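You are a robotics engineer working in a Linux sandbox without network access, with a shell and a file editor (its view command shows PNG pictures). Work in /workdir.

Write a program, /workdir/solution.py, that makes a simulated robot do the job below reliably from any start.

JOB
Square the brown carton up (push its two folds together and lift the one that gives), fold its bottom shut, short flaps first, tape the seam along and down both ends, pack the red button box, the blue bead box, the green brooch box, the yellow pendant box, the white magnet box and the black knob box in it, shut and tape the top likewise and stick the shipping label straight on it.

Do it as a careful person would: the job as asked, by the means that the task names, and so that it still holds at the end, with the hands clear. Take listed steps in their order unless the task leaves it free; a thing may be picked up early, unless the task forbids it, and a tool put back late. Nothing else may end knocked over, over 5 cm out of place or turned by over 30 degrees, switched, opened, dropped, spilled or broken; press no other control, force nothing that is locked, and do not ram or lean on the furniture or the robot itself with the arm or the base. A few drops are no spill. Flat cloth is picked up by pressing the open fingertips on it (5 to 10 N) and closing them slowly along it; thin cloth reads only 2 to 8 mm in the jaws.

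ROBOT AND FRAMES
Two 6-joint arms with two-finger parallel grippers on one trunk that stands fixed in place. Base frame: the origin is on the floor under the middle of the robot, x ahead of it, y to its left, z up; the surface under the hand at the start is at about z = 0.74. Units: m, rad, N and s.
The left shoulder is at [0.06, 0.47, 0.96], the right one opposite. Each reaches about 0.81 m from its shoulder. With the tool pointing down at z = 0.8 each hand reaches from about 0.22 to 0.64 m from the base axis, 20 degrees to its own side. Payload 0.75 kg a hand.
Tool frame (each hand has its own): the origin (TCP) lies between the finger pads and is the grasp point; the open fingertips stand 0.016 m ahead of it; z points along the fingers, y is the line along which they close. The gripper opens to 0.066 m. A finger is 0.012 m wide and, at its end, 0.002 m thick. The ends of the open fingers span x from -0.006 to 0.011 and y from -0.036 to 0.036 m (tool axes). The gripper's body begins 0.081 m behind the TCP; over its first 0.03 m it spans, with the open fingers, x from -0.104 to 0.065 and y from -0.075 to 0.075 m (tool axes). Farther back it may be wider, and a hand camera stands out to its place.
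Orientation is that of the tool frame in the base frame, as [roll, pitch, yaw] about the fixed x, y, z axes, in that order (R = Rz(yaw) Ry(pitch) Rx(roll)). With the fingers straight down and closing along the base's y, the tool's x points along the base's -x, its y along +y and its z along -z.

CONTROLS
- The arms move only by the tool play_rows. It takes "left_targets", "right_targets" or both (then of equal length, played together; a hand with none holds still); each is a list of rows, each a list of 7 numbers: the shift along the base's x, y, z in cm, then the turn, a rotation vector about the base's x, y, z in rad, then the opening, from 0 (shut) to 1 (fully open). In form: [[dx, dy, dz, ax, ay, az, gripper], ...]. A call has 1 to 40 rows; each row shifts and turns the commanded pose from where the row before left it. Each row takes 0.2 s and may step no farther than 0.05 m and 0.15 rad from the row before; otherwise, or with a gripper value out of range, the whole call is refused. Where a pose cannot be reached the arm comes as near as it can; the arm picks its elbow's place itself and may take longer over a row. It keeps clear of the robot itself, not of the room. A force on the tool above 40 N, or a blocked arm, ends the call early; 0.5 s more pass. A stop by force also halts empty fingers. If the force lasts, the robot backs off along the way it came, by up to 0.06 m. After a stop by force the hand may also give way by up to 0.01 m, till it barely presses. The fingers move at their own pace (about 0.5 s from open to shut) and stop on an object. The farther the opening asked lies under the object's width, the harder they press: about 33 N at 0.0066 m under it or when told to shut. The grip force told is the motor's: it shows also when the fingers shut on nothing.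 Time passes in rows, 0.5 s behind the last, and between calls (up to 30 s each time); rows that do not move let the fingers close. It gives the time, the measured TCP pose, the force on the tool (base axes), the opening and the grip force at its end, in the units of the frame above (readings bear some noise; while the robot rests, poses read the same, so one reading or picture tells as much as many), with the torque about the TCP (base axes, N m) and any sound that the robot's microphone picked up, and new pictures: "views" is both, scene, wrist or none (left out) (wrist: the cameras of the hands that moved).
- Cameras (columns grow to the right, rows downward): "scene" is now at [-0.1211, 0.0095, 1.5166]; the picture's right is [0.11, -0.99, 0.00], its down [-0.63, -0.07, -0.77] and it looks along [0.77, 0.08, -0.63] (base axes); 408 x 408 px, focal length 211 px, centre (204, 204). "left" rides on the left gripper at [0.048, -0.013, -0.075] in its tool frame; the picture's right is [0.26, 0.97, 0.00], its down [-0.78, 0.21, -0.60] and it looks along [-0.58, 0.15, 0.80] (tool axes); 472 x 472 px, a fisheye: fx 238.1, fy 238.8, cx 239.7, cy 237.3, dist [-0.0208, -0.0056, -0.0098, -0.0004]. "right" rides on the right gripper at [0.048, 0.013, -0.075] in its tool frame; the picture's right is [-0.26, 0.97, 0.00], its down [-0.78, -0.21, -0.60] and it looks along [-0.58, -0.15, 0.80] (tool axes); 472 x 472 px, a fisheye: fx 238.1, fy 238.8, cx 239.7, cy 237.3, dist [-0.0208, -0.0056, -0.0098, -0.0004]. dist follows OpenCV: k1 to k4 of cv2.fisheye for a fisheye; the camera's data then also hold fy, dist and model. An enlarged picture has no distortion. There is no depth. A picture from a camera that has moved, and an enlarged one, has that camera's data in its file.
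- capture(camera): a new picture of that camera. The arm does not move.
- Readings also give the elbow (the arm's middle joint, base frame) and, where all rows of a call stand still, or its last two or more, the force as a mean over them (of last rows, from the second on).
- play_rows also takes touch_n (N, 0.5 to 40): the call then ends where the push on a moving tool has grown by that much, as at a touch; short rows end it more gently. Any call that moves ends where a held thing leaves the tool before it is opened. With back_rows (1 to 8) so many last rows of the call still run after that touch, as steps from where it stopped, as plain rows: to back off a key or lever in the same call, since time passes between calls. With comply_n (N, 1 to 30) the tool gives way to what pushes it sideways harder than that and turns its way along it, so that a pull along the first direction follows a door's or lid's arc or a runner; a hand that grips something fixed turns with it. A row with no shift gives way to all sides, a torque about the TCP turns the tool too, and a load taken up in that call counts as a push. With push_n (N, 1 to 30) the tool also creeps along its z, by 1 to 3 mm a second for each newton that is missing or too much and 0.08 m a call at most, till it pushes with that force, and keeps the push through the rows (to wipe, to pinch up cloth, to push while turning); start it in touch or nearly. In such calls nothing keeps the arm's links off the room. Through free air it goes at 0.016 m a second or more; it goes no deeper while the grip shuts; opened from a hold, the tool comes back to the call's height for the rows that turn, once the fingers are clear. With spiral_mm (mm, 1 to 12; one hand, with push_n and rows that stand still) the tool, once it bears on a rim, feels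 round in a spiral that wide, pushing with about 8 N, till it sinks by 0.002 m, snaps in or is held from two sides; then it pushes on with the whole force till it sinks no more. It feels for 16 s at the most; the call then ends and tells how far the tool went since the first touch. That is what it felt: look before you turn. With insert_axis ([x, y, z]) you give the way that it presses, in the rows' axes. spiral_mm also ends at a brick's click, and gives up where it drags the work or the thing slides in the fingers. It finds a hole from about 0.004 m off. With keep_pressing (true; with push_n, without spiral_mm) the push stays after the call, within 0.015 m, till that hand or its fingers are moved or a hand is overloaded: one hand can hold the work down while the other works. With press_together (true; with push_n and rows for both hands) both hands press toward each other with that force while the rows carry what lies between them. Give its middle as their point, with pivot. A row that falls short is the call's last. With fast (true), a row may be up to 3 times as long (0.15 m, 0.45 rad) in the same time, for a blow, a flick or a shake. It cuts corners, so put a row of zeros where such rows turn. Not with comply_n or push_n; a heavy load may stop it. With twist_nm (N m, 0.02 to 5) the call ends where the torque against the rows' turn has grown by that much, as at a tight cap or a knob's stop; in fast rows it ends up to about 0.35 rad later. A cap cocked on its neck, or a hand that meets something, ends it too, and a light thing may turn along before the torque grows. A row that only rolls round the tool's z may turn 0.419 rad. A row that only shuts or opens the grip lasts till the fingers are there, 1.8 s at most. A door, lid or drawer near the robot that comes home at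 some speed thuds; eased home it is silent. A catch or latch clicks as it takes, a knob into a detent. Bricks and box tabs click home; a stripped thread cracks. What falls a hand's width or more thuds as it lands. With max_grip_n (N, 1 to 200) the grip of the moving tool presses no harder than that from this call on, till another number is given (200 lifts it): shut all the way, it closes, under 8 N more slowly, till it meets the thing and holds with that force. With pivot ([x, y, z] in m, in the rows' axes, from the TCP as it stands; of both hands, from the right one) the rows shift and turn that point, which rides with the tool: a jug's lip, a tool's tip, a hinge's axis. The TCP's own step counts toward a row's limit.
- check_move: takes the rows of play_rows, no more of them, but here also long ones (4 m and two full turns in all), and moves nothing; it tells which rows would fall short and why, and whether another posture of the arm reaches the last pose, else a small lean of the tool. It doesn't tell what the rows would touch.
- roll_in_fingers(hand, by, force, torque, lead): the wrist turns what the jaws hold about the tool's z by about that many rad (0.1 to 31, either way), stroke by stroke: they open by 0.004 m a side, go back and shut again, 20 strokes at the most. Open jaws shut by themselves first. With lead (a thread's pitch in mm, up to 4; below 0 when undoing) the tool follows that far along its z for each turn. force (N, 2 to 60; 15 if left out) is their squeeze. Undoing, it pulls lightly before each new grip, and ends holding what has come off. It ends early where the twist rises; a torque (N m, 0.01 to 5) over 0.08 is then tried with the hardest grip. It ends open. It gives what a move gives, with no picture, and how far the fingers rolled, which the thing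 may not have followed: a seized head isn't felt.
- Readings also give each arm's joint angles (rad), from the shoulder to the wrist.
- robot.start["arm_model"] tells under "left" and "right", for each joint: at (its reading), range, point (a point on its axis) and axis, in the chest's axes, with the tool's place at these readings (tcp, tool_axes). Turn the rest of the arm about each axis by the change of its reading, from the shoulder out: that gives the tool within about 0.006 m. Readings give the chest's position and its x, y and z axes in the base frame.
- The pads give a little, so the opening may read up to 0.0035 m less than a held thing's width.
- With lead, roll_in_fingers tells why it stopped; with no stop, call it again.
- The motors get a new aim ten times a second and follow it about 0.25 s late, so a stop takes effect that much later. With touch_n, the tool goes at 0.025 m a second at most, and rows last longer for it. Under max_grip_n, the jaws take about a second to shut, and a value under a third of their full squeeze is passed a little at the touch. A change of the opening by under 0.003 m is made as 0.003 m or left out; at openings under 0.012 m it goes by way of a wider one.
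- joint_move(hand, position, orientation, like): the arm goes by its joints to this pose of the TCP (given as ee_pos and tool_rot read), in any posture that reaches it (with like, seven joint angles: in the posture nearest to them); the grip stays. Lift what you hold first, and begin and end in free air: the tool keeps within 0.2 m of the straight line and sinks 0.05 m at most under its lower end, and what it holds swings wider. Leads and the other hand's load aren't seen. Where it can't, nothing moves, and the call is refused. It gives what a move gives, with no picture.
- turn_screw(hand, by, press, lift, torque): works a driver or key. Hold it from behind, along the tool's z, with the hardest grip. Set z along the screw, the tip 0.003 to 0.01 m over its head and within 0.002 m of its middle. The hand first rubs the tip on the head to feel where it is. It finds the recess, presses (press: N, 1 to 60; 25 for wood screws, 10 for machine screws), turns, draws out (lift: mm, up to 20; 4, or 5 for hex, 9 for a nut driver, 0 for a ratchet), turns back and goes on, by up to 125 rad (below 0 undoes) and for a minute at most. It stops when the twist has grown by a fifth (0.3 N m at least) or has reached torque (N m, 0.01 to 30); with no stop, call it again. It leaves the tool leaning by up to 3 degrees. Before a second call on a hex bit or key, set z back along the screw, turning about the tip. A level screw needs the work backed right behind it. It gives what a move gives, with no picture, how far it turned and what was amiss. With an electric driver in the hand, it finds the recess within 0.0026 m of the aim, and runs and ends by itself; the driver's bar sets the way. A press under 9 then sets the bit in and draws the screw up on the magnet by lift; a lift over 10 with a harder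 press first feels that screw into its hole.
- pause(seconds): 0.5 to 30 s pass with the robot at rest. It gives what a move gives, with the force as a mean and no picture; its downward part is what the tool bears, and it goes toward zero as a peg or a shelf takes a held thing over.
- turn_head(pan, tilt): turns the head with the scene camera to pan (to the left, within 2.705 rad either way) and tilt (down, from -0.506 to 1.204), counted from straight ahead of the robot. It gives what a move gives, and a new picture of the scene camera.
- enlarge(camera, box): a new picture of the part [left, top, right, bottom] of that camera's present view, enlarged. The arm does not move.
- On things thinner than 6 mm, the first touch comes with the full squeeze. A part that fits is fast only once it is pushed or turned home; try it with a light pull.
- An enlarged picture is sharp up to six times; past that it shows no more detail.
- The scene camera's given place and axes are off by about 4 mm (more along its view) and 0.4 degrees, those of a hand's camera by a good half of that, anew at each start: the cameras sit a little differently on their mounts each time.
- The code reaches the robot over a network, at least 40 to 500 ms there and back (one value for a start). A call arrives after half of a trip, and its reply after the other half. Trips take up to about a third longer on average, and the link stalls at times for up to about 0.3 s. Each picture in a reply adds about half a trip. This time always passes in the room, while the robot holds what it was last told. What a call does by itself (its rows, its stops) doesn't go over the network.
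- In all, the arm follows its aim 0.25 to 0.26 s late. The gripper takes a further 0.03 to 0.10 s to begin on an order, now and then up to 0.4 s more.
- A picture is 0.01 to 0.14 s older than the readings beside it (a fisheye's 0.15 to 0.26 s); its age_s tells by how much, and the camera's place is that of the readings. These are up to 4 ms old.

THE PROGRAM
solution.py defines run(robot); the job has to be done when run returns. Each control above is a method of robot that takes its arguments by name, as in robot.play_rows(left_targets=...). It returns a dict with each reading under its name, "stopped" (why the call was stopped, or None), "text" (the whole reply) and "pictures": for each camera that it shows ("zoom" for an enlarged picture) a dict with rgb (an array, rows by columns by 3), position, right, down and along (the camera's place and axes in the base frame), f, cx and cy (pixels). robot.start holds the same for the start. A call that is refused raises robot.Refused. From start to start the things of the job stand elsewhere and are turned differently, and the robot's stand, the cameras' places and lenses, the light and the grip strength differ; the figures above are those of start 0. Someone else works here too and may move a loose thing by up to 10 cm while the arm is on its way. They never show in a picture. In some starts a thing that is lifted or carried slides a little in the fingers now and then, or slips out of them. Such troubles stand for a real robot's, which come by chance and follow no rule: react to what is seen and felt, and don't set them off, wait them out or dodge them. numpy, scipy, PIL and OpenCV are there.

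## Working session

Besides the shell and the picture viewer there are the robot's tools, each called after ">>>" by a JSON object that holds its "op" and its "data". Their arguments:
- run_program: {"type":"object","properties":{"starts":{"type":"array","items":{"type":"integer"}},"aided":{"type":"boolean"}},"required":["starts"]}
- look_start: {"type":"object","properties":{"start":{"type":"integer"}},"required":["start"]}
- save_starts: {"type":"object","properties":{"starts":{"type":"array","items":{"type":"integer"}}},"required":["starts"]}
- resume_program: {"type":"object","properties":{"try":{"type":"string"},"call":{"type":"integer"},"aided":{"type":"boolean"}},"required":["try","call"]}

Start 0 reads:
time_s: 0.0
left_ee_pos: [0.3114, 0.3935, 1.0144]
left_tool_rot: [3.137, -0.009, 3.14]
left_ft_force: [-0.5, 0.4, 0.4]
left_ft_torque: [-0.01, 0.01, 0.01]
left_grip_width: 0.0659
left_grasp_force: 0.0
left_joint angles: [0.297, -0.297, 0.0, 2.035, -0.002, 1.414, 0.295]
left_elbow: [0.0309, 0.479, 1.264]
right_ee_pos: [0.287, 0.036, 0.9604]
right_tool_rot: [-3.124, -0.007, -3.14]
right_ft_force: [-0.2, 0.8, 0.6]
right_ft_torque: [0.01, 0.03, -0.01]
right_grip_width: 0.0659
right_grasp_force: 0.0
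right_joint angles: [1.148, 0.826, 0.0, 0.609, 0.0, 1.724, 1.147]
right_elbow: [0.1669, -0.2321, 1.1201]
chest position: [-0.0001, -0.0003, 0.9601]
chest axes: [[1.0, 0.0, 0.0], [0.0, 1.0, 0.0], [0.0, 0.0, 1.0]]
head pan, tilt: [0.11, 0.686]
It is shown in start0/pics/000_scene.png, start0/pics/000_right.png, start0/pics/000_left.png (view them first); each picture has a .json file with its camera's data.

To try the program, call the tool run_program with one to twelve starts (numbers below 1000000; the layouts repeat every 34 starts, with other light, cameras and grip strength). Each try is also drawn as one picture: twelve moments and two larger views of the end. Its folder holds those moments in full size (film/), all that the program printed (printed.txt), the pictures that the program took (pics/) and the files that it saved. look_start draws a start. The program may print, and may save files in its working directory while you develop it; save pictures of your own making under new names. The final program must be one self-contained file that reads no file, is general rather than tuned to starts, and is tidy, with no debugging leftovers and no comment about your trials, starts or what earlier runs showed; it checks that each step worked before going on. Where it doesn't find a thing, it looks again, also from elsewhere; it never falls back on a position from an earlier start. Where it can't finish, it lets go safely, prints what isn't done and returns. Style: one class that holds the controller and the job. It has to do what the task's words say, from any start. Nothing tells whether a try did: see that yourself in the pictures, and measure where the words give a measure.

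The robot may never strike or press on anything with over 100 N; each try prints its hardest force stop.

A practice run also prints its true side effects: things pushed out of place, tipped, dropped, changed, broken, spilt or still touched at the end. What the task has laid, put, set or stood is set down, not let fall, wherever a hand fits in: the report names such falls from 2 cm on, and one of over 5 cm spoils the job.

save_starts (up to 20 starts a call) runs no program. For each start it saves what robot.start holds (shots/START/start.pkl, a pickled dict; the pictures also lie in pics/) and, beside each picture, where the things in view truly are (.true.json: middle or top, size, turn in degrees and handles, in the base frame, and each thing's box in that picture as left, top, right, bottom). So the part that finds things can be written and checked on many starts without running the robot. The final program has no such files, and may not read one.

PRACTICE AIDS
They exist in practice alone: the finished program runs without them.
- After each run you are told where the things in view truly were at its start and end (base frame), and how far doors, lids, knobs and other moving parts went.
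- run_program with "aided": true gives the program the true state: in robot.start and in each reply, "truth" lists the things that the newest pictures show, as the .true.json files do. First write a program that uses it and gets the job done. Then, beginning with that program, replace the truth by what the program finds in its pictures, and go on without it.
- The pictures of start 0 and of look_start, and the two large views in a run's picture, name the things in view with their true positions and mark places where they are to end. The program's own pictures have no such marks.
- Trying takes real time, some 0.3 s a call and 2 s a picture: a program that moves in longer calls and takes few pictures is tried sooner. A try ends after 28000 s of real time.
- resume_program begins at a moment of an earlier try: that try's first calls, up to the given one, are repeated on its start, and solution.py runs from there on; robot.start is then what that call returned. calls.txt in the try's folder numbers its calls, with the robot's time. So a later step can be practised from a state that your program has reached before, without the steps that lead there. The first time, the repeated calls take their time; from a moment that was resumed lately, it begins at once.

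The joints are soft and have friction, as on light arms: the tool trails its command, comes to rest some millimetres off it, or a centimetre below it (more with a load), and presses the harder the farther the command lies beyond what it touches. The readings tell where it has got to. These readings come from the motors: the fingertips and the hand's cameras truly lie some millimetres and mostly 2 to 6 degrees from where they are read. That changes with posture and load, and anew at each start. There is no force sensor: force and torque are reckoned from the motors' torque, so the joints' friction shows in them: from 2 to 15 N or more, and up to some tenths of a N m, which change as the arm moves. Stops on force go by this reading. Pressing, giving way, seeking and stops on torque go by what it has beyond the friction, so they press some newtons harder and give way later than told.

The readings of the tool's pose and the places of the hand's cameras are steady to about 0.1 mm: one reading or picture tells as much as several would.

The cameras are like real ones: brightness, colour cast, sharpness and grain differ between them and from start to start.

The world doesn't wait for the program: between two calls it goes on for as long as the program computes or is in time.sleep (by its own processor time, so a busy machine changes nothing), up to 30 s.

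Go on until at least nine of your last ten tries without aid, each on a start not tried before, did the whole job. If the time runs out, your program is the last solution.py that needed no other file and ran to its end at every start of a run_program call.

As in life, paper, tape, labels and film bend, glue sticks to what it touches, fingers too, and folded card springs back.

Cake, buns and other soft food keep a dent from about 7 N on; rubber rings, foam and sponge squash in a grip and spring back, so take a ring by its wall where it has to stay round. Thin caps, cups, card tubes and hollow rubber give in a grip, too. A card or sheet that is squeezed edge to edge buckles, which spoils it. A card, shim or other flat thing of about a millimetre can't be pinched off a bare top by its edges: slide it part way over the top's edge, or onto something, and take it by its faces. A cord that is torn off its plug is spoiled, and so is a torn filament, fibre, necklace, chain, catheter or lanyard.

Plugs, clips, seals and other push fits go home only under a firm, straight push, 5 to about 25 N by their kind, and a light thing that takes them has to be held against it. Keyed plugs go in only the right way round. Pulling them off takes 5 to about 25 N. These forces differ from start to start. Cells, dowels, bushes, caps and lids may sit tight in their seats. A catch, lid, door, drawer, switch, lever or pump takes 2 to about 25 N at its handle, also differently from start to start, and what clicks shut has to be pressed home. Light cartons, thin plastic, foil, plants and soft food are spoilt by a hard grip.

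```bash
cd /workdir; ls -laR . | head -50; for f in start0/pics/*.json; do echo $f; cat $f; echo; done; nproc; free -g; python3 -V
```

```text
.:
total 16
drwxr-xr-x  4 agent agent 4096 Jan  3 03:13 .
drwxr-xr-x 22 root  root  4096 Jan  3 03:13 ..
drwxr-xr-x  2 agent agent 4096 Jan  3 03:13 pics
drwxr-xr-x  3 agent agent 4096 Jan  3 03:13 start0

./pics:
total 8
drwxr-xr-x 2 agent agent 4096 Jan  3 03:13 .
drwxr-xr-x 4 agent agent 4096 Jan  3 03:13 ..

./start0:
total 12
drwxr-xr-x 3 agent agent 4096 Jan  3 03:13 .
drwxr-xr-x 4 agent agent 4096 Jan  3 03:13 ..
drwxr-xr-x 2 agent agent 4096 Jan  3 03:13 pics

./start0/pics:
total 852
drwxr-xr-x 2 agent agent   4096 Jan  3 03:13 .
drwxr-xr-x 3 agent agent   4096 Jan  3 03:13 ..
-rw-r--r-- 1 agent agent    276 Jan  1  1970 000_left.json
-rw-r--r-- 1 agent agent 287010 Jan  1  1970 000_left.png
-rw-r--r-- 1 agent agent    275 Jan  1  1970 000_right.json
-rw-r--r-- 1 agent agent 318226 Jan  1  1970 000_right.png
-rw-r--r-- 1 agent agent    198 Jan  1  1970 000_scene.json
-rw-r--r-- 1 agent agent 238284 Jan  1  1970 000_scene.png
start0/pics/000_left.json
{"position": [0.2661, 0.3813, 1.0895], "right": [-0.2535, 0.9673, 0.0096], "down": [0.7818, 0.199, 0.5909], "along": [0.5697, 0.1573, -0.8067], "f": 238.1, "cx": 239.7, "cy": 237.3, "fy": 238.8, "dist": [-0.0208, -0.0056, -0.0098, -0.0004], "model": "fisheye", "age_s": 0.219}
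start0/pics/000_right.json
{"position": [0.2405, 0.0507, 1.0348], "right": [0.255, 0.9668, -0.0162], "down": [0.7804, -0.1958, 0.5939], "along": [0.571, -0.164, -0.8044], "f": 238.1, "cx": 239.7, "cy": 237.3, "fy": 238.8, "dist": [-0.0208, -0.0056, -0.0098, -0.0004], "model": "fisheye", "age_s": 0.18}
start0/pics/000_scene.json
{"position": [-0.1211, 0.0095, 1.5166], "right": [0.1096, -0.994, 0.0], "down": [-0.6291, -0.0694, -0.7742], "along": [0.7695, 0.0848, -0.6329], "f": 210.9, "cx": 204.0, "cy": 204.0, "age_s": 0.033}
2
               total        used        free      shared  buff/cache   available
Mem:               3           0           3           0           0           3
Swap:              0           0           0
Python 3.13.15
```

View /workdir/start0/pics/000_scene.png

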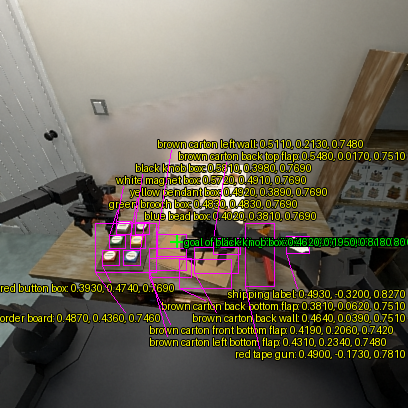

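View /workdir/start0/pics/000_right.png

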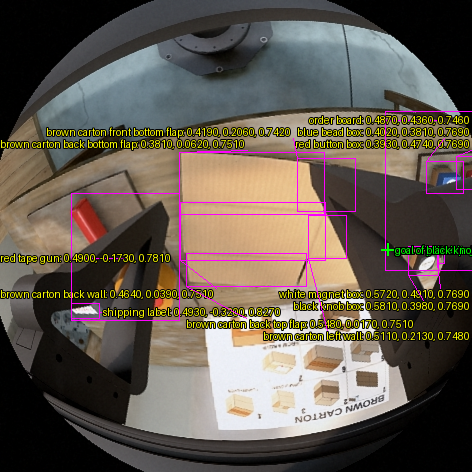

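View /workdir/start0/pics/000_left.png

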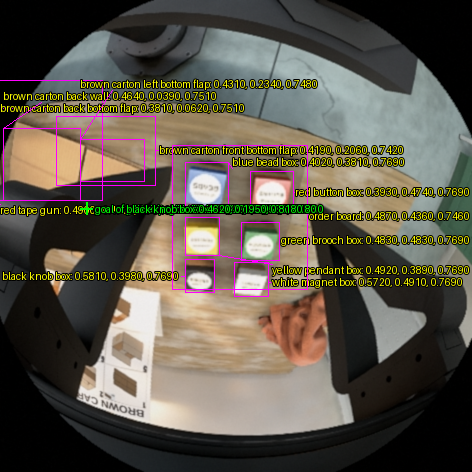

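>>> {"op": "save_starts", "data": {"starts": [0,1,2,3,4,5,6,7,8,9,10,11,12,13,14,15,16,17,18,19]}}

```text
shots/0: start.pkl, pics/000_scene.true.json, pics/000_right.true.json, pics/000_left.true.json
shots/1: start.pkl, pics/000_scene.true.json, pics/000_right.true.json, pics/000_left.true.json
shots/2: start.pkl, pics/000_scene.true.json, pics/000_right.true.json, pics/000_left.true.json
shots/3: start.pkl, pics/000_scene.true.json, pics/000_right.true.json, pics/000_left.true.json
shots/4: start.pkl, pics/000_scene.true.json, pics/000_right.true.json, pics/000_left.true.json
shots/5: start.pkl, pics/000_scene.true.json, pics/000_right.true.json, pics/000_left.true.json
shots/6: start.pkl, pics/000_scene.true.json, pics/000_right.true.json, pics/000_left.true.json
shots/7: start.pkl, pics/000_scene.true.json, pics/000_right.true.json, pics/000_left.true.json
shots/8: start.pkl, pics/000_scene.true.json, pics/000_right.true.json, pics/000_left.true.json
shots/9: start.pkl, pics/000_scene.true.json, pics/000_right.true.json, pics/000_left.true.json
shots/10: start.pkl, pics/000_scene.true.json, pics/000_right.true.json, pics/000_left.true.json
shots/11: start.pkl, pics/000_scene.true.json, pics/000_right.true.json, pics/000_left.true.json
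shots/12: start.pkl, pics/000_scene.true.json, pics/000_right.true.json, pics/000_left.true.json
shots/13: start.pkl, pics/000_scene.true.json, pics/000_right.true.json, pics/000_left.true.json
shots/14: start.pkl, pics/000_scene.true.json, pics/000_right.true.json, pics/000_left.true.json
shots/15: start.pkl, pics/000_scene.true.json, pics/000_right.true.json, pics/000_left.true.json
shots/16: start.pkl, pics/000_scene.true.json, pics/000_right.true.json, pics/000_left.true.json
shots/17: start.pkl, pics/000_scene.true.json, pics/000_right.true.json, pics/000_left.true.json
shots/18: start.pkl, pics/000_scene.true.json, pics/000_right.true.json, pics/000_left.true.json
shots/19: start.pkl, pics/000_scene.true.json, pics/000_right.true.json, pics/000_left.true.json
```

>>> {"op": "look_start", "data": {"start": 1}}

```text
time_s: 0.0
left_ee_pos: [0.3535, 0.393, 1.01]
left_tool_rot: [3.136, -0.009, 3.14]
left_ft_force: [-0.5, -0.5, 0.1]
left_ft_torque: [0.01, 0.02, 0.0]
left_grip_width: 0.0659
left_grasp_force: 0.1
left_joint angles: [0.258, -0.161, 0.0, 1.918, -0.002, 1.395, 0.255]
left_elbow: [0.07, 0.4669, 1.2659]
right_ee_pos: [0.3533, -0.0241, 1.0047]
right_tool_rot: [-3.128, -0.009, -3.14]
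right_ft_force: [0.2, 0.8, -0.1]
right_ft_torque: [0.01, 0.01, 0.01]
right_grip_width: 0.0659
right_grasp_force: 0.1
right_joint angles: [0.99, 0.721, 0.0, 0.653, 0.002, 1.784, 0.986]
right_elbow: [0.193, -0.267, 1.1461]
chest position: [-0.0002, 0.0, 0.9602]
chest axes: [[1.0, 0.0, 0.0], [0.0, 1.0, 0.0], [0.0, 0.0, 1.0]]
head pan, tilt: [0.003, 0.911]
pictures: runs/002_start1/pics/000_scene.png, runs/002_start1/pics/000_right.png, runs/002_start1/pics/000_left.png
```

```bash
cd /workdir; ls -R shots/0 runs; python3 -c "
import json
d=json.load(open('shots/0/pics/000_scene.true.json'))
print(json.dumps(d,indent=None)[:9000])
import pickle
s=pickle.load(open('shots/0/start.pkl','rb'))
for k,v in s.items():
    if k!='pictures': print(k,v)
    else:
        for c,p in v.items(): print(c,{a:(b if a!='rgb' else b.shape) for a,b in p.items()})
"
```

```text
runs:
002_start1

runs/002_start1:
pics

runs/002_start1/pics:
000_left.json
000_left.png
000_right.json
000_right.png
000_scene.json
000_scene.png

shots/0:
pics
start.pkl

shots/0/pics:
000_left.json
000_left.png
000_left.true.json
000_right.json
000_right.png
000_right.true.json
000_scene.json
000_scene.png
000_scene.true.json
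{"time_s": 0.0, "things": [{"name": "red button box", "centre": [0.393, 0.474, 0.769], "size": [0.052, 0.052, 0.034], "yaw": -82.0, "tilt": 0, "foot_top_z": [0.752, 0.786], "box": [102, 250, 119, 265]}, {"name": "brown carton inside", "top": [0.462, 0.195, 0.818], "size": [0.198, 0.138], "yaw": -105.0}, {"name": "blue bead box", "centre": [0.402, 0.381, 0.769], "size": [0.052, 0.052, 0.034], "yaw": -89.0, "tilt": 0, "foot_top_z": [0.752, 0.786], "box": [123, 250, 140, 265]}, {"name": "green brooch box", "centre": [0.483, 0.483, 0.769], "size": [0.052, 0.052, 0.034], "yaw": -84.0, "tilt": 0, "foot_top_z": [0.752, 0.786], "box": [109, 235, 125, 248]}, {"name": "yellow pendant box", "centre": [0.492, 0.389, 0.769], "size": [0.052, 0.052, 0.034], "yaw": -82.0, "tilt": 0, "foot_top_z": [0.752, 0.786], "box": [130, 235, 145, 248]}, {"name": "white magnet box", "centre": [0.572, 0.491, 0.769], "size": [0.052, 0.052, 0.034], "yaw": -89.0, "tilt": 0, "foot_top_z": [0.752, 0.786], "box": [116, 221, 131, 234]}, {"name": "black knob box", "centre": [0.581, 0.398, 0.769], "size": [0.052, 0.052, 0.034], "yaw": -84.0, "tilt": 0, "foot_top_z": [0.752, 0.786], "box": [135, 222, 149, 234]}, {"name": "shipping label", "centre": [0.493, -0.32, 0.827], "size": [0.076, 0.114, 0.0], "yaw": -87.0, "tilt": 0, "foot_top_z": [0.826, 0.828], "box": [286, 236, 309, 253]}, {"name": "brown carton back bottom flap", "centre": [0.381, 0.062, 0.751], "handles": [[0.343, 0.036, 0.751]], "moves": "turns", "axis": [-0.26, -0.97, 0.0], "pivot": [0.418, 0.052, 0.751], "now": 0.0, "shut_open": [90.0, 0.0], "box": [179, 259, 231, 288]}, {"name": "brown carton back wall", "centre": [0.464, 0.039, 0.751], "moves": "turns", "axis": [-0.97, 0.26, 0.0], "pivot": [0.437, -0.062, 0.749], "now": 178.0, "shut_open": [90.0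, 0.0], "box": [194, 247, 238, 273]}, {"name": "brown carton front bottom flap", "centre": [0.419, 0.206, 0.742], "handles": [[0.399, 0.247, 0.742]], "moves": "turns", "axis": [0.26, 0.97, 0.0], "pivot": [0.456, 0.196, 0.742], "now": 0.0, "shut_open": [90.0, 0.0], "box": [149, 258, 191, 277]}, {"name": "brown carton left bottom flap", "centre": [0.431, 0.234, 0.748], "handles": [[0.396, 0.219, 0.749]], "moves": "turns", "axis": [-0.26, -0.97, 0.03], "pivot": [0.468, 0.225, 0.748], "now": 0.0, "shut_open": [90.0, 0.0], "box": [149, 248, 186, 270]}, {"name": "order board", "centre": [0.487, 0.436, 0.746], "size": [0.2, 0.28, 0.012], "yaw": -85.0, "tilt": 0, "foot_top_z": [0.74, 0.752], "box": [95, 223, 156, 272]}, {"name": "brown carton back top flap", "centre": [0.548, 0.017, 0.751], "handles": [[0.576, 0.009, 0.751]], "moves": "turns", "axis": [0.26, 0.97, 0.0], "pivot": [0.511, 0.027, 0.751], "now": 0.0, "shut_open": [90.0, 0.0], "box": [213, 238, 240, 254]}, {"name": "brown carton left wall", "centre": [0.511, 0.213, 0.748], "moves": "turns", "axis": [-0.97, 0.26, 0.0], "pivot": [0.491, 0.141, 0.749], "now": 2.0, "shut_open": [90.0, 0.0], "box": [157, 234, 186, 256]}, {"name": "red tape gun", "centre": [0.49, -0.173, 0.781], "size": [0.307, 0.125, 0.058], "yaw": 3.0, "tilt": 0, "foot_top_z": [0.752, 0.81], "handles": [[0.397, -0.194, 0.781]], "box": [245, 223, 274, 286]}]}
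stopped None
text time_s: 0.0
left_ee_pos: [0.3114, 0.3935, 1.0144]
left_tool_rot: [3.137, -0.009, 3.14]
left_ft_force: [-0.5, 0.4, 0.4]
left_ft_torque: [-0.01, 0.01, 0.01]
left_grip_width: 0.0659
left_grasp_force: 0.0
left_joint angles: [0.297, -0.297, 0.0, 2.035, -0.002, 1.414, 0.295]
left_elbow: [0.0309, 0.479, 1.264]
right_ee_pos: [0.287, 0.036, 0.9604]
right_tool_rot: [-3.124, -0.007, -3.14]
right_ft_force: [-0.2, 0.8, 0.6]
right_ft_torque: [0.01, 0.03, -0.01]
right_grip_width: 0.0659
right_grasp_force: 0.0
right_joint angles: [1.148, 0.826, 0.0, 0.609, 0.0, 1.724, 1.147]
right_elbow: [0.1669, -0.2321, 1.1201]
chest position: [-0.0001, -0.0003, 0.9601]
chest axes: [[1.0, 0.0, 0.0], [0.0, 1.0, 0.0], [0.0, 0.0, 1.0]]
head pan, tilt: [0.11, 0.686]
time_s 0.0
left_ee_pos [0.3114, 0.3935, 1.0144]
left_tool_rot [3.137, -0.009, 3.14]
left_ft_force [-0.5, 0.4, 0.4]
left_ft_torque [-0.01, 0.01, 0.01]
left_grip_width 0.0659
left_grasp_force 0.0
left_joint angles [0.297, -0.297, 0.0, 2.035, -0.002, 1.414, 0.295]
left_elbow [0.0309, 0.479, 1.264]
right_ee_pos [0.287, 0.036, 0.9604]
right_tool_rot [-3.124, -0.007, -3.14]
right_ft_force [-0.2, 0.8, 0.6]
right_ft_torque [0.01, 0.03, -0.01]
right_grip_width 0.0659
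right_grasp_force 0.0
right_joint angles [1.148, 0.826, 0.0, 0.609, 0.0, 1.724, 1.147]
right_elbow [0.1669, -0.2321, 1.1201]
chest position [-0.0001, -0.0003, 0.9601]
chest axes [[1.0, 0.0, 0.0], [0.0, 1.0, 0.0], [0.0, 0.0, 1.0]]
head pan, tilt [0.11, 0.686]
scene {'position': array([-0.1211,  0.0095,  1.5166]), 'right': array([ 0.1096, -0.994 ,  0.    ]), 'down': array([-0.6291, -0.0694, -0.7742]), 'along': array([ 0.7695,  0.0848, -0.6329]), 'f': 210.9, 'cx': 204.0, 'cy': 204.0, 'age_s': 0.033, 'rgb': (408, 408, 3)}
right {'position': array([0.2405, 0.0507, 1.0348]), 'right': array([ 0.255 ,  0.9668, -0.0162]), 'down': array([ 0.7804, -0.1958,  0.5939]), 'along': array([ 0.571 , -0.164 , -0.8044]), 'f': 238.1, 'cx': 239.7, 'cy': 237.3, 'fy': 238.8, 'dist': array([-0.0208, -0.0056, -0.0098, -0.0004]), 'model': 'fisheye', 'age_s': 0.18, 'rgb': (472, 472, 3)}
left {'position': array([0.2661, 0.3813, 1.0895]), 'right': array([-0.2535,  0.9673,  0.0096]), 'down': array([0.7818, 0.199 , 0.5909]), 'along': array([ 0.5697,  0.1573, -0.8067]), 'f': 238.1, 'cx': 239.7, 'cy': 237.3, 'fy': 238.8, 'dist': array([-0.0208, -0.0056, -0.0098, -0.0004]), 'model': 'fisheye', 'age_s': 0.219, 'rgb': (472, 472, 3)}
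arm_model {'left': {'at': [0.29706, -0.29636, 0.0, 2.03505, -0.00209, 1.41407, 0.29531], 'range': [[-3.05433, 3.05433], [-1.81514, 1.22173], [0.0, 0.0], [0.03491, 3.10669], [-3.05433, 3.05433], [-1.8326, 2.19911], [-3.05433, 3.05433]], 'point': [[0.06, 0.47, -0.048], [0.06, 0.47, 0.0], [0.06, 0.47, 0.0], [0.0307, 0.479, 0.3043], [0.2192, 0.4212, 0.2709], [0.3135, 0.3924, 0.2542], [0.3124, 0.3929, 0.1494]], 'axis': [[0.0, 0.0, -1.0], [0.2928, 0.9562, 0.0], [0.0, 0.0, 0.0], [0.2928, 0.9562, 0.0], [-0.9427, 0.2887, 0.1671], [0.2931, 0.9561, 0.0021], [0.0101, -0.0053, 0.9999]], 'slides': [False, False, False, False, False, False, False], 'tcp': [0.3116, 0.3934, 0.0544], 'tool_axes': [[-1.0, 0.0014, 0.0093], [0.0014, 1.0, 0.0053], [-0.0093, 0.0053, -0.9999]]}, 'right': {'at': [1.14912, 0.82624, 0.0, 0.60895, 0.00052, 1.72508, 1.14633], 'range': [[-3.05433, 3.05433], [-1.81514, 1.22173], [0.0, 0.0], [0.03491, 3.10669], [-3.05433, 3.05433], [-1.8326, 2.19911], [-3.05433, 3.05433]], 'point': [[0.06, -0.47, -0.0481], [0.06, -0.47, 0.0], [0.06, -0.47, 0.0], [0.1668, -0.2319, 0.1595], [0.2479, -0.0511, 0.1865], [0.2885, 0.0393, 0.2001], [0.2876, 0.0376, 0.0953]], 'axis': [[0.0, 0.0, 1.0], [-0.9124, 0.4093, 0.0], [0.0, 0.0, 0.0], [-0.9124, 0.4093, 0.0], [0.4055, 0.904, 0.1352], [-0.9124, 0.4092, 0.0004], [-0.0081, -0.0169, -0.9998]], 'slides': [False, False, False, False, False, False, False], 'tcp': [0.2869, 0.036, 0.0003], 'tool_axes': [[-1.0, -0.002, 0.0073], [-0.0021, 0.9999, -0.0169], [-0.0073, -0.0169, -0.9998]]}}
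```

View /workdir/runs/002_start1/pics/000_scene.png

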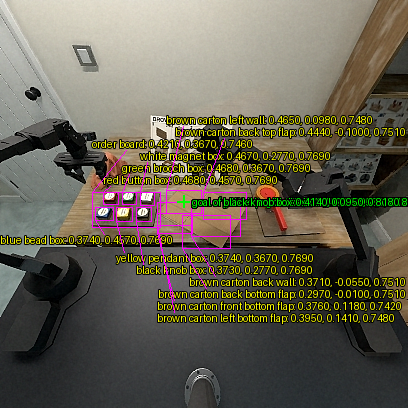

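```bash
cd /workdir; cat > solution.py <<'EOF'
import numpy as np, cv2
def save(n,r,k='zoom'):
    cv2.imwrite(n+'.png', r['pictures'][k]['rgb'][...,::-1])
def run(robot):
    print(robot.start.keys())
    r=robot.enlarge(camera='scene',box=[140,100,230,190]); save('sheet',r)
    print(r['text']); print({k:v for k,v in r['pictures']['zoom'].items() if k!='rgb'}, r['pictures']['zoom']['rgb'].shape)
    r=robot.play_rows(right_targets=[[0,-4,1,0,0,0,1]]*10)
    print(r['text'])
    r=robot.enlarge(camera='scene',box=[80,90,340,350]); save('all',r)
    r=robot.enlarge(camera='scene',box=[150,150,270,270]); save('carton',r)
    r=robot.enlarge(camera='scene',box=[230,140,340,250]); save('gun',r)
    r=robot.capture(camera='right'); save('right',r,'right')
    print(r.get('truth'))
EOF
```

```text
(no output)
```

>>> {"op": "run_program", "data": {"starts": [1], "aided": true}}

```text
start 1: the program ran to its end; ended at 5 s after 6 calls; force stops 0; side effects: none; picture: runs/003_start1/film.png
truly, at the start (base frame, m): red button box middle [0.468, 0.457, 0.769], turned -177.0 degrees; brown carton inside top [0.414, 0.095, 0.818], turned -122.0 degrees; blue bead box middle [0.374, 0.457, 0.769], turned 176.0 degrees; green brooch box middle [0.468, 0.367, 0.769], turned -179.0 degrees; yellow pendant box middle [0.374, 0.367, 0.769], turned -177.0 degrees; white magnet box middle [0.467, 0.277, 0.769], turned 176.0 degrees; black knob box middle [0.373, 0.277, 0.769], turned -179.0 degrees; shipping label middle [0.445, -0.469, 0.827], turned -86.0 degrees; brown carton back wall middle [0.371, -0.055, 0.751], turned to 178.0 degrees (shut 90.0, open 0.0); brown carton back bottom flap middle [0.297, -0.01, 0.751], turned to 0.0 degrees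 (shut 90.0, open 0.0); order board middle [0.421, 0.367, 0.746], turned 180.0 degrees; brown carton back top flap middle [0.444, -0.1, 0.751], turned to 0.0 degrees (shut 90.0, open 0.0); brown carton front bottom flap middle [0.376, 0.118, 0.742], turned to 0.0 degrees (shut 90.0, open 0.0); brown carton left wall middle [0.465, 0.098, 0.748], turned to 2.0 degrees (shut 90.0, open 0.0); brown carton left bottom flap middle [0.395, 0.141, 0.748], turned to 0.0 degrees (shut 90.0, open 0.0); brown carton front top flap middle [0.523, 0.027, 0.742], turned to 0.0 degrees (shut 90.0, open 0.0)
truly, at the end (base frame, m): red button box middle [0.468, 0.457, 0.769], turned -177.0 degrees; brown carton inside top [0.414, 0.095, 0.818], turned -122.0 degrees; blue bead box middle [0.374, 0.457, 0.769], turned 176.0 degrees; green brooch box middle [0.468, 0.367, 0.769], turned -179.0 degrees; yellow pendant box middle [0.374, 0.367, 0.769], turned -177.0 degrees; white magnet box middle [0.467, 0.277, 0.769], turned 176.0 degrees; black knob box middle [0.373, 0.277, 0.769], turned -179.0 degrees; shipping label middle [0.445, -0.469, 0.827], turned -86.0 degrees; order board middle [0.421, 0.367, 0.746], turned 180.0 degrees; label feeder middle [0.471, -0.467, 0.789], turned -86.0 degrees; red tape gun middle [0.438, -0.322, 0.781], turned 4.0 degrees; brown carton left bottom flap middle [0.395, 0.141, 0.748], turned to 0.0 degrees (shut 90.0, open 0.0); tape board middle [0.445, -0.397, 0.746], turned -86.0 degrees; brown carton front bottom flap middle [0.376, 0.118, 0.742], turned to 0.0 degrees (shut 90.0, open 0.0); orange t-shirt middle [0.659, 0.521, 0.775], its own corners (two of the hem, then the upper outer ends) [[0.579, 0.526, 0.742], [0.656, 0.545, 0.741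], [0.676, 0.421, 0.741], [0.599, 0.593, 0.743]], the middle of its top edge [0.752, 0.469, 0.742], 18% lying open; brown carton left wall middle [0.465, 0.098, 0.748], turned to 2.0 degrees (shut 90.0, open 0.0)
truly, parts that move: brown carton back wall turns from 90 (shut) to 0 (open) degrees: 178 at the start, 178 to 178 on the way, 178 at the end; brown carton back bottom flap turns from 90 (shut) to 0 (open) degrees: 0 at the start, 0 to 0 on the way, 0 at the end; brown carton back top flap turns from 90 (shut) to 0 (open) degrees: 0 at the start, 0 to 0 on the way, 0 at the end; brown carton front bottom flap turns from 90 (shut) to 0 (open) degrees: 0 at the start, 0 to 0 on the way, 0 at the end; brown carton left wall turns from 90 (shut) to 0 (open) degrees: 2 at the start, 2 to 2 on the way, 2 at the end; brown carton left bottom flap turns from 90 (shut) to 0 (open) degrees: 0 at the start, 0 to 0 on the way, 0 at the end; brown carton front top flap turns from 90 (shut) to 0 (open) degrees: 0 at the start, 0 to 0 on the way, 0 at the end
8], 'yaw': -122.0}, {'name': 'blue bead box', 'centre': [0.374, 0.457, 0.769], 'size': [0.052, 0.052, 0.034], 'yaw': 176.0, 'tilt': 0, 'foot_top_z': [0.752, 0.786]}, {'name': 'green brooch box', 'centre': [0.468, 0.367, 0.769], 'size': [0.052, 0.052, 0.034], 'yaw': -179.0, 'tilt': 0, 'foot_top_z': [0.752, 0.786]}, {'name': 'yellow pendant box', 'centre': [0.374, 0.367, 0.769], 'size': [0.052, 0.052, 0.034], 'yaw': -177.0, 'tilt': 0, 'foot_top_z': [0.752, 0.786]}, {'name': 'white magnet box', 'centre': [0.467, 0.277, 0.769], 'size': [0.052, 0.052, 0.034], 'yaw': 176.0, 'tilt': 0, 'foot_top_z': [0.752, 0.786]}, {'name': 'black knob box', 'centre': [0.373, 0.277, 0.769], 'size': [0.052, 0.052, 0.034], 'yaw': -179.0, 'tilt':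 0, 'foot_top_z': [0.752, 0.786]}, {'name': 'shipping label', 'centre': [0.445, -0.469, 0.827], 'size': [0.076, 0.114, 0.0], 'yaw': -86.0, 'tilt': 0, 'foot_top_z': [0.826, 0.828]}, {'name': 'order board', 'centre': [0.421, 0.367, 0.746], 'size': [0.2, 0.28, 0.012], 'yaw': 180.0, 'tilt': 0, 'foot_top_z': [0.74, 0.752]}, {'name': 'label feeder', 'centre': [0.471, -0.467, 0.789], 'size': [0.12, 0.118, 0.075], 'yaw': -86.0, 'tilt': 0, 'foot_top_z': [0.752, 0.827]}, {'name': 'red tape gun', 'centre': [0.438, -0.322, 0.781], 'size': [0.307, 0.125, 0.058], 'yaw': 4.0, 'tilt': 0, 'foot_top_z': [0.752, 0.81], 'handles': [[0.346, -0.346, 0.781]]}, {'name': 'brown carton left bottom flap', 'centre': [0.395, 0.141, 0.748], 'handles': [[0.357, 0.137, 0.749]], 'moves': 'turns', 'axis': [-0.52, -0.85, 0.03], 'pivot': [0.427, 0.121, 0.748], 'now': 0.0, 'shut_open': [90.0, 0.0]}, {'name': 'tape board', 'centre': [0.445, -0.397, 0.746], 'size': [0.28, 0.33, 0.012], 'yaw': -86.0, 'tilt': 0, 'foot_top_z': [0.74, 0.752]}, {'name': 'brown carton front bottom flap', 'centre': [0.376, 0.118, 0.742], 'handles': [[0.368, 0.162, 0.742]], 'moves': 'turns', 'axis': [0.53, 0.85, 0.0], 'pivot': [0.408, 0.098, 0.742], 'now': 0.0, 'shut_open': [90.0, 0.0]}, {'name': 'orange t-shirt', 'centre': [0.659, 0.521, 0.775], 'corners': [[0.542, 0.551, 0.744], [0.672, 0.408, 0.751], [0.77, 0.465, 0.741], [0.671, 0.612, 0.747]], 'top_z': 0.871, 'own_corners': [[0.579, 0.526, 0.742], [0.656, 0.545, 0.741], [0.676, 0.421, 0.741], [0.599, 0.593, 0.743]], 'lies_open': 0.18, 'neck': [0.752, 0.469, 0.742]}, {'name': 'brown carton left wall', 'centre': [0.465, 0.098, 0.748], 'moves': 'turns', 'axis': [-0.85, 0.53, 0.0], 'pivot': [0.426, 0.034, 0.749], 'now': 2.0, 'shut_open': [90.0, 0.0]}]
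```

```bash
cd /workdir; ls -R runs/003_start1; head -c 2500 runs/003_start1/printed.txt; cat runs/003_start1/calls.txt
```

```text
runs/003_start1:
all.png
calls.txt
carton.png
film
film.png
gun.png
pics
printed.txt
right.png
sheet.png
solution.py

runs/003_start1/film:
00_0s.png
01_0s.png
02_0s.png
03_0s.png
04_0s.png
05_0s.png
06_5s.png
07_5s.png
08_5s.png
09_5s.png
10_5s.png
11_5s.png

runs/003_start1/pics:
000_left.json
000_left.png
000_right.json
000_right.png
000_scene.json
000_scene.png
001_zoom.json
001_zoom.png
003_zoom.json
003_zoom.png
004_zoom.json
004_zoom.png
005_zoom.json
005_zoom.png
006_right.json
006_right.png
dict_keys(['stopped', 'text', 'time_s', 'left_ee_pos', 'left_tool_rot', 'left_ft_force', 'left_ft_torque', 'left_grip_width', 'left_grasp_force', 'left_joint angles', 'left_elbow', 'right_ee_pos', 'right_tool_rot', 'right_ft_force', 'right_ft_torque', 'right_grip_width', 'right_grasp_force', 'right_joint angles', 'right_elbow', 'chest position', 'chest axes', 'head pan, tilt', 'truth', 'pictures', 'arm_model'])
4.53 times; it has an f, cx and cy of its own
{'position': array([-1.3130e-01,  2.0000e-04,  1.4983e+00]), 'right': array([ 0.0033, -1.    ,  0.    ]), 'down': array([-0.7897, -0.0026, -0.6135]), 'along': array([ 0.6135,  0.002 , -0.7897]), 'f': 858.6, 'cx': 290.1, 'cy': 471.5, 'age_s': 0.041} (408, 408, 3)
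time_s: 3.0
left_ee_pos: [0.3536, 0.3935, 1.01]
left_tool_rot: [3.135, -0.009, 3.138]
left_ft_force: [-0.2, 0.3, -0.8]
left_ft_torque: [-0.04, 0.01, 0.01]
left_grip_width: 0.0659
left_grasp_force: 0.1
left_joint angles: [0.258, -0.161, 0.0, 1.918, -0.005, 1.395, 0.255]
left_elbow: [0.07, 0.4669, 1.2659]
right_ee_pos: [0.3569, -0.4215, 1.1075]
right_tool_rot: [3.138, -0.021, -3.14]
right_ft_force: [3.0, 0.3, -0.2]
right_ft_torque: [0.01, -0.18, -0.03]
right_grip_width: 0.0659
right_grasp_force: 0.0
right_joint angles: [0.159, -0.171, 0.0, 1.602, 0.007, 1.731, 0.155]
right_elbow: [0.0682, -0.469, 1.266]
right joints allow a turn about the tool's z of: [2.793, -3.142]
chest position: [-0.0002, 0.0, 0.9602]
chest axes: [[1.0, 0.0, 0.0], [0.0, 1.0, 0.0], [0.0, 0.0, 1.0]]
head pan, tilt: [0.003, 0.911]
[{'name': 'red button box', 'centre': [0.468, 0.457, 0.769], 'size': [0.052, 0.052, 0.034], 'yaw': -177.0, 'tilt': 0, 'foot_top_z': [0.752, 0.786]}, {'name': 'brown carton inside', 'top': [0.414, 0.095, 0.818], 'size': [0.198, 0.138], 'yaw': -122.0}, {'name': 'blue bead box', 'centre': [0.374, 0.457, 0.769], 'size': [0.052, 0.052, 0.034], 'yaw': 176.0, 'tilt': 0, 'foot_top_z': [0.752, 0.786]}, {'name': 'green brooch box', 'centre': [0.468, 0.367, 0.769], 'size': [0.052, 0.052, 0.034], 'yaw': -179.0, 'tilt': 0, 'foot_top_z': [0.752, 0.786]}, {'name': 'yellow pendant box', 'centre': [0.374, 0.367, 0.769], 'size': [0.052, 0.052, 0.034], 'yaw': -177.0, 'tilt': 0, 'foot_top_z': [0.752, 0.786]}, {'name': 'white magnet box', 'centre': [0.467, 0.277, 0.769], 'size': [0.052, 0.052, 0.034], 'yaw': 176.0, 'tilt': 0, 'foot_top_z': [0.752, 0.786]}, {'name': 'black knob box', 'centre': [0.373, 0.277, 0.769], 'size': [0.052, 0.052, 0.034], 'yaw': -179.0, 'tilt': 0, 'fo1 0.1 s enlarge
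2 3.0 s play_rows
3 3.2 s enlarge
4 3.6 s enlarge
5 3.9 s enlarge
6 4.3 s capture
```

View /workdir/runs/003_start1/film.png

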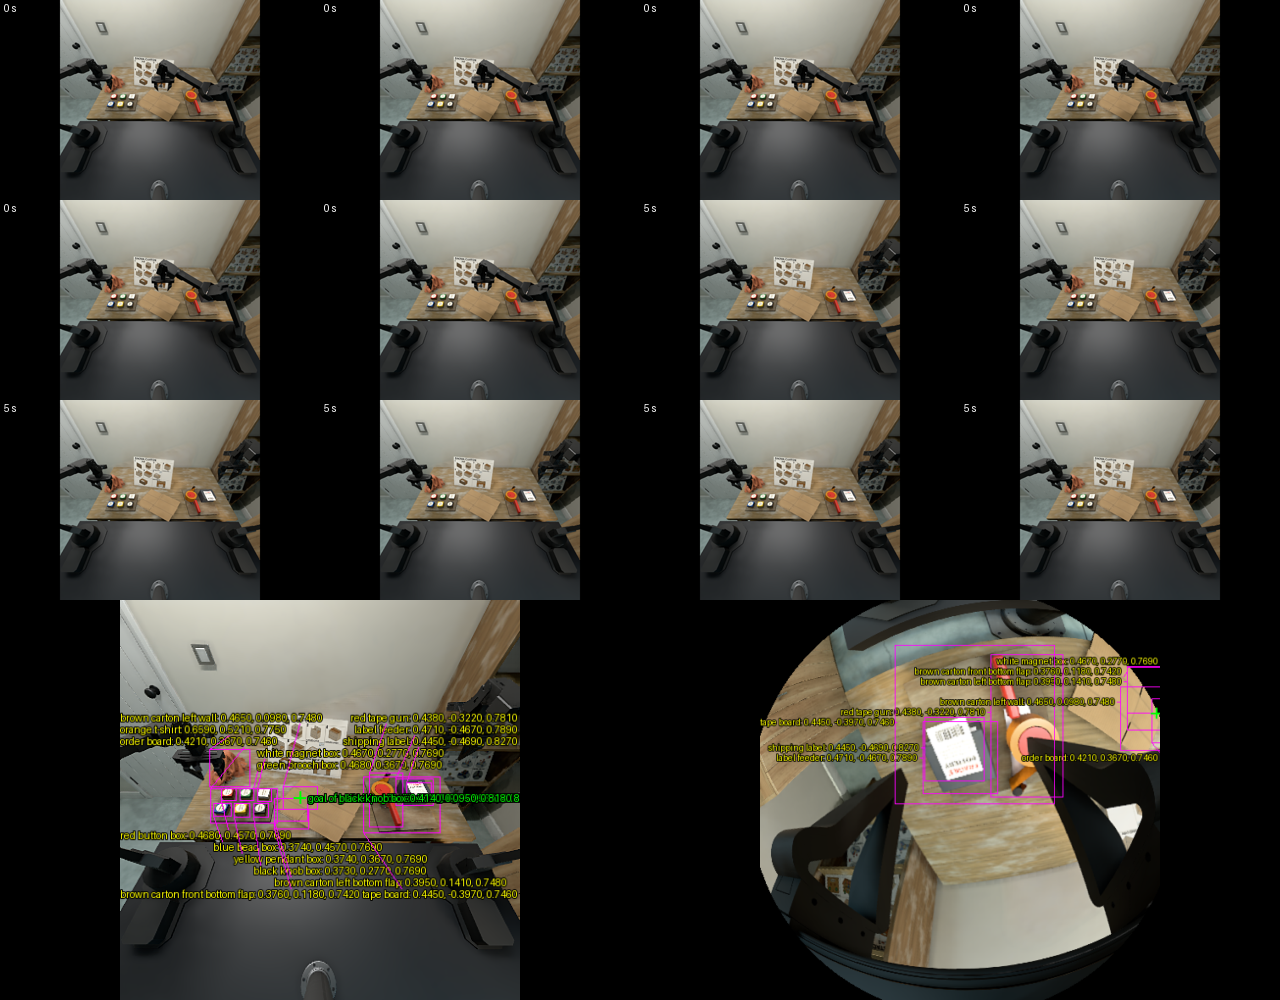

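```bash
cd /workdir/runs/003_start1; python3 -c "
import cv2,numpy as np
a=[cv2.resize(cv2.imread(n+'.png'),(700,700),interpolation=cv2.INTER_CUBIC) for n in ['sheet','all','carton','gun']]
cv2.imwrite('/workdir/v.png',np.vstack([np.hstack(a[:2]),np.hstack(a[2:])]))"
```

```text
(no output)
```

View /workdir/v.png

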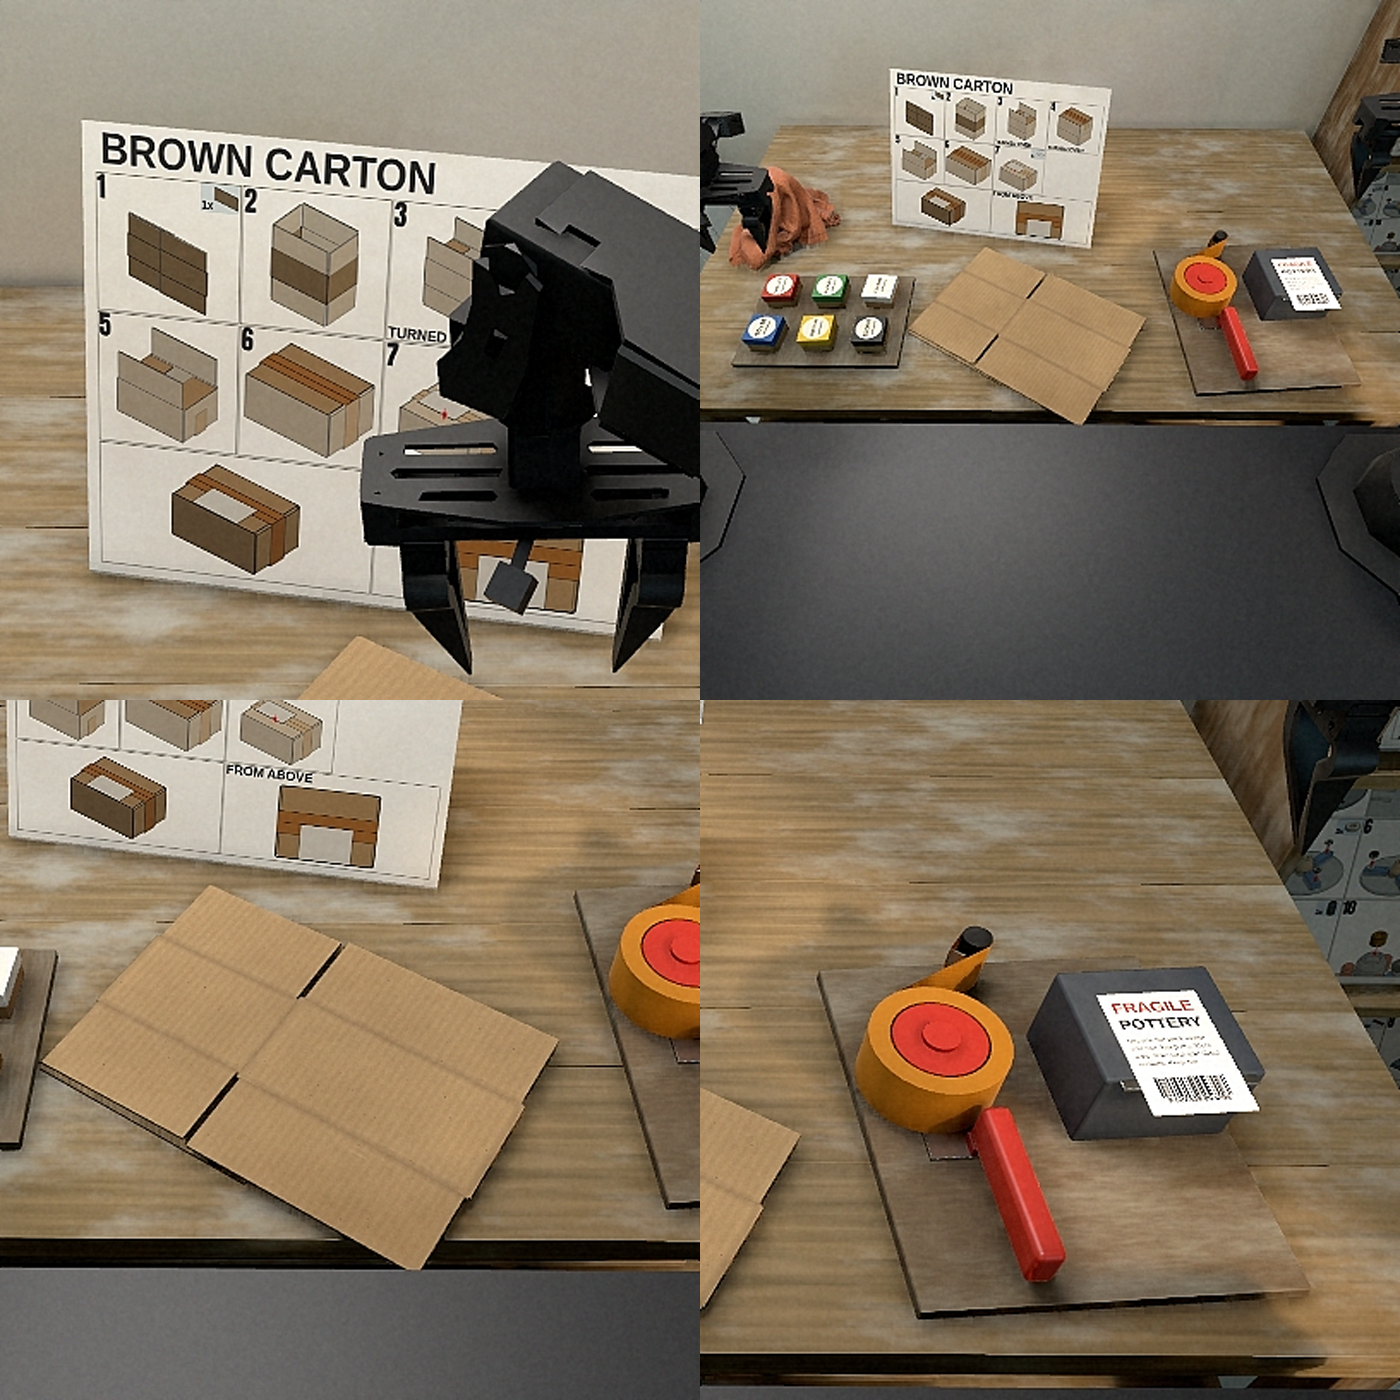

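>>> {"op": "save_starts", "data": {"starts": [0]}}

```text
shots/0: start.pkl, pics/000_scene.true.json, pics/000_right.true.json, pics/000_left.true.json
```

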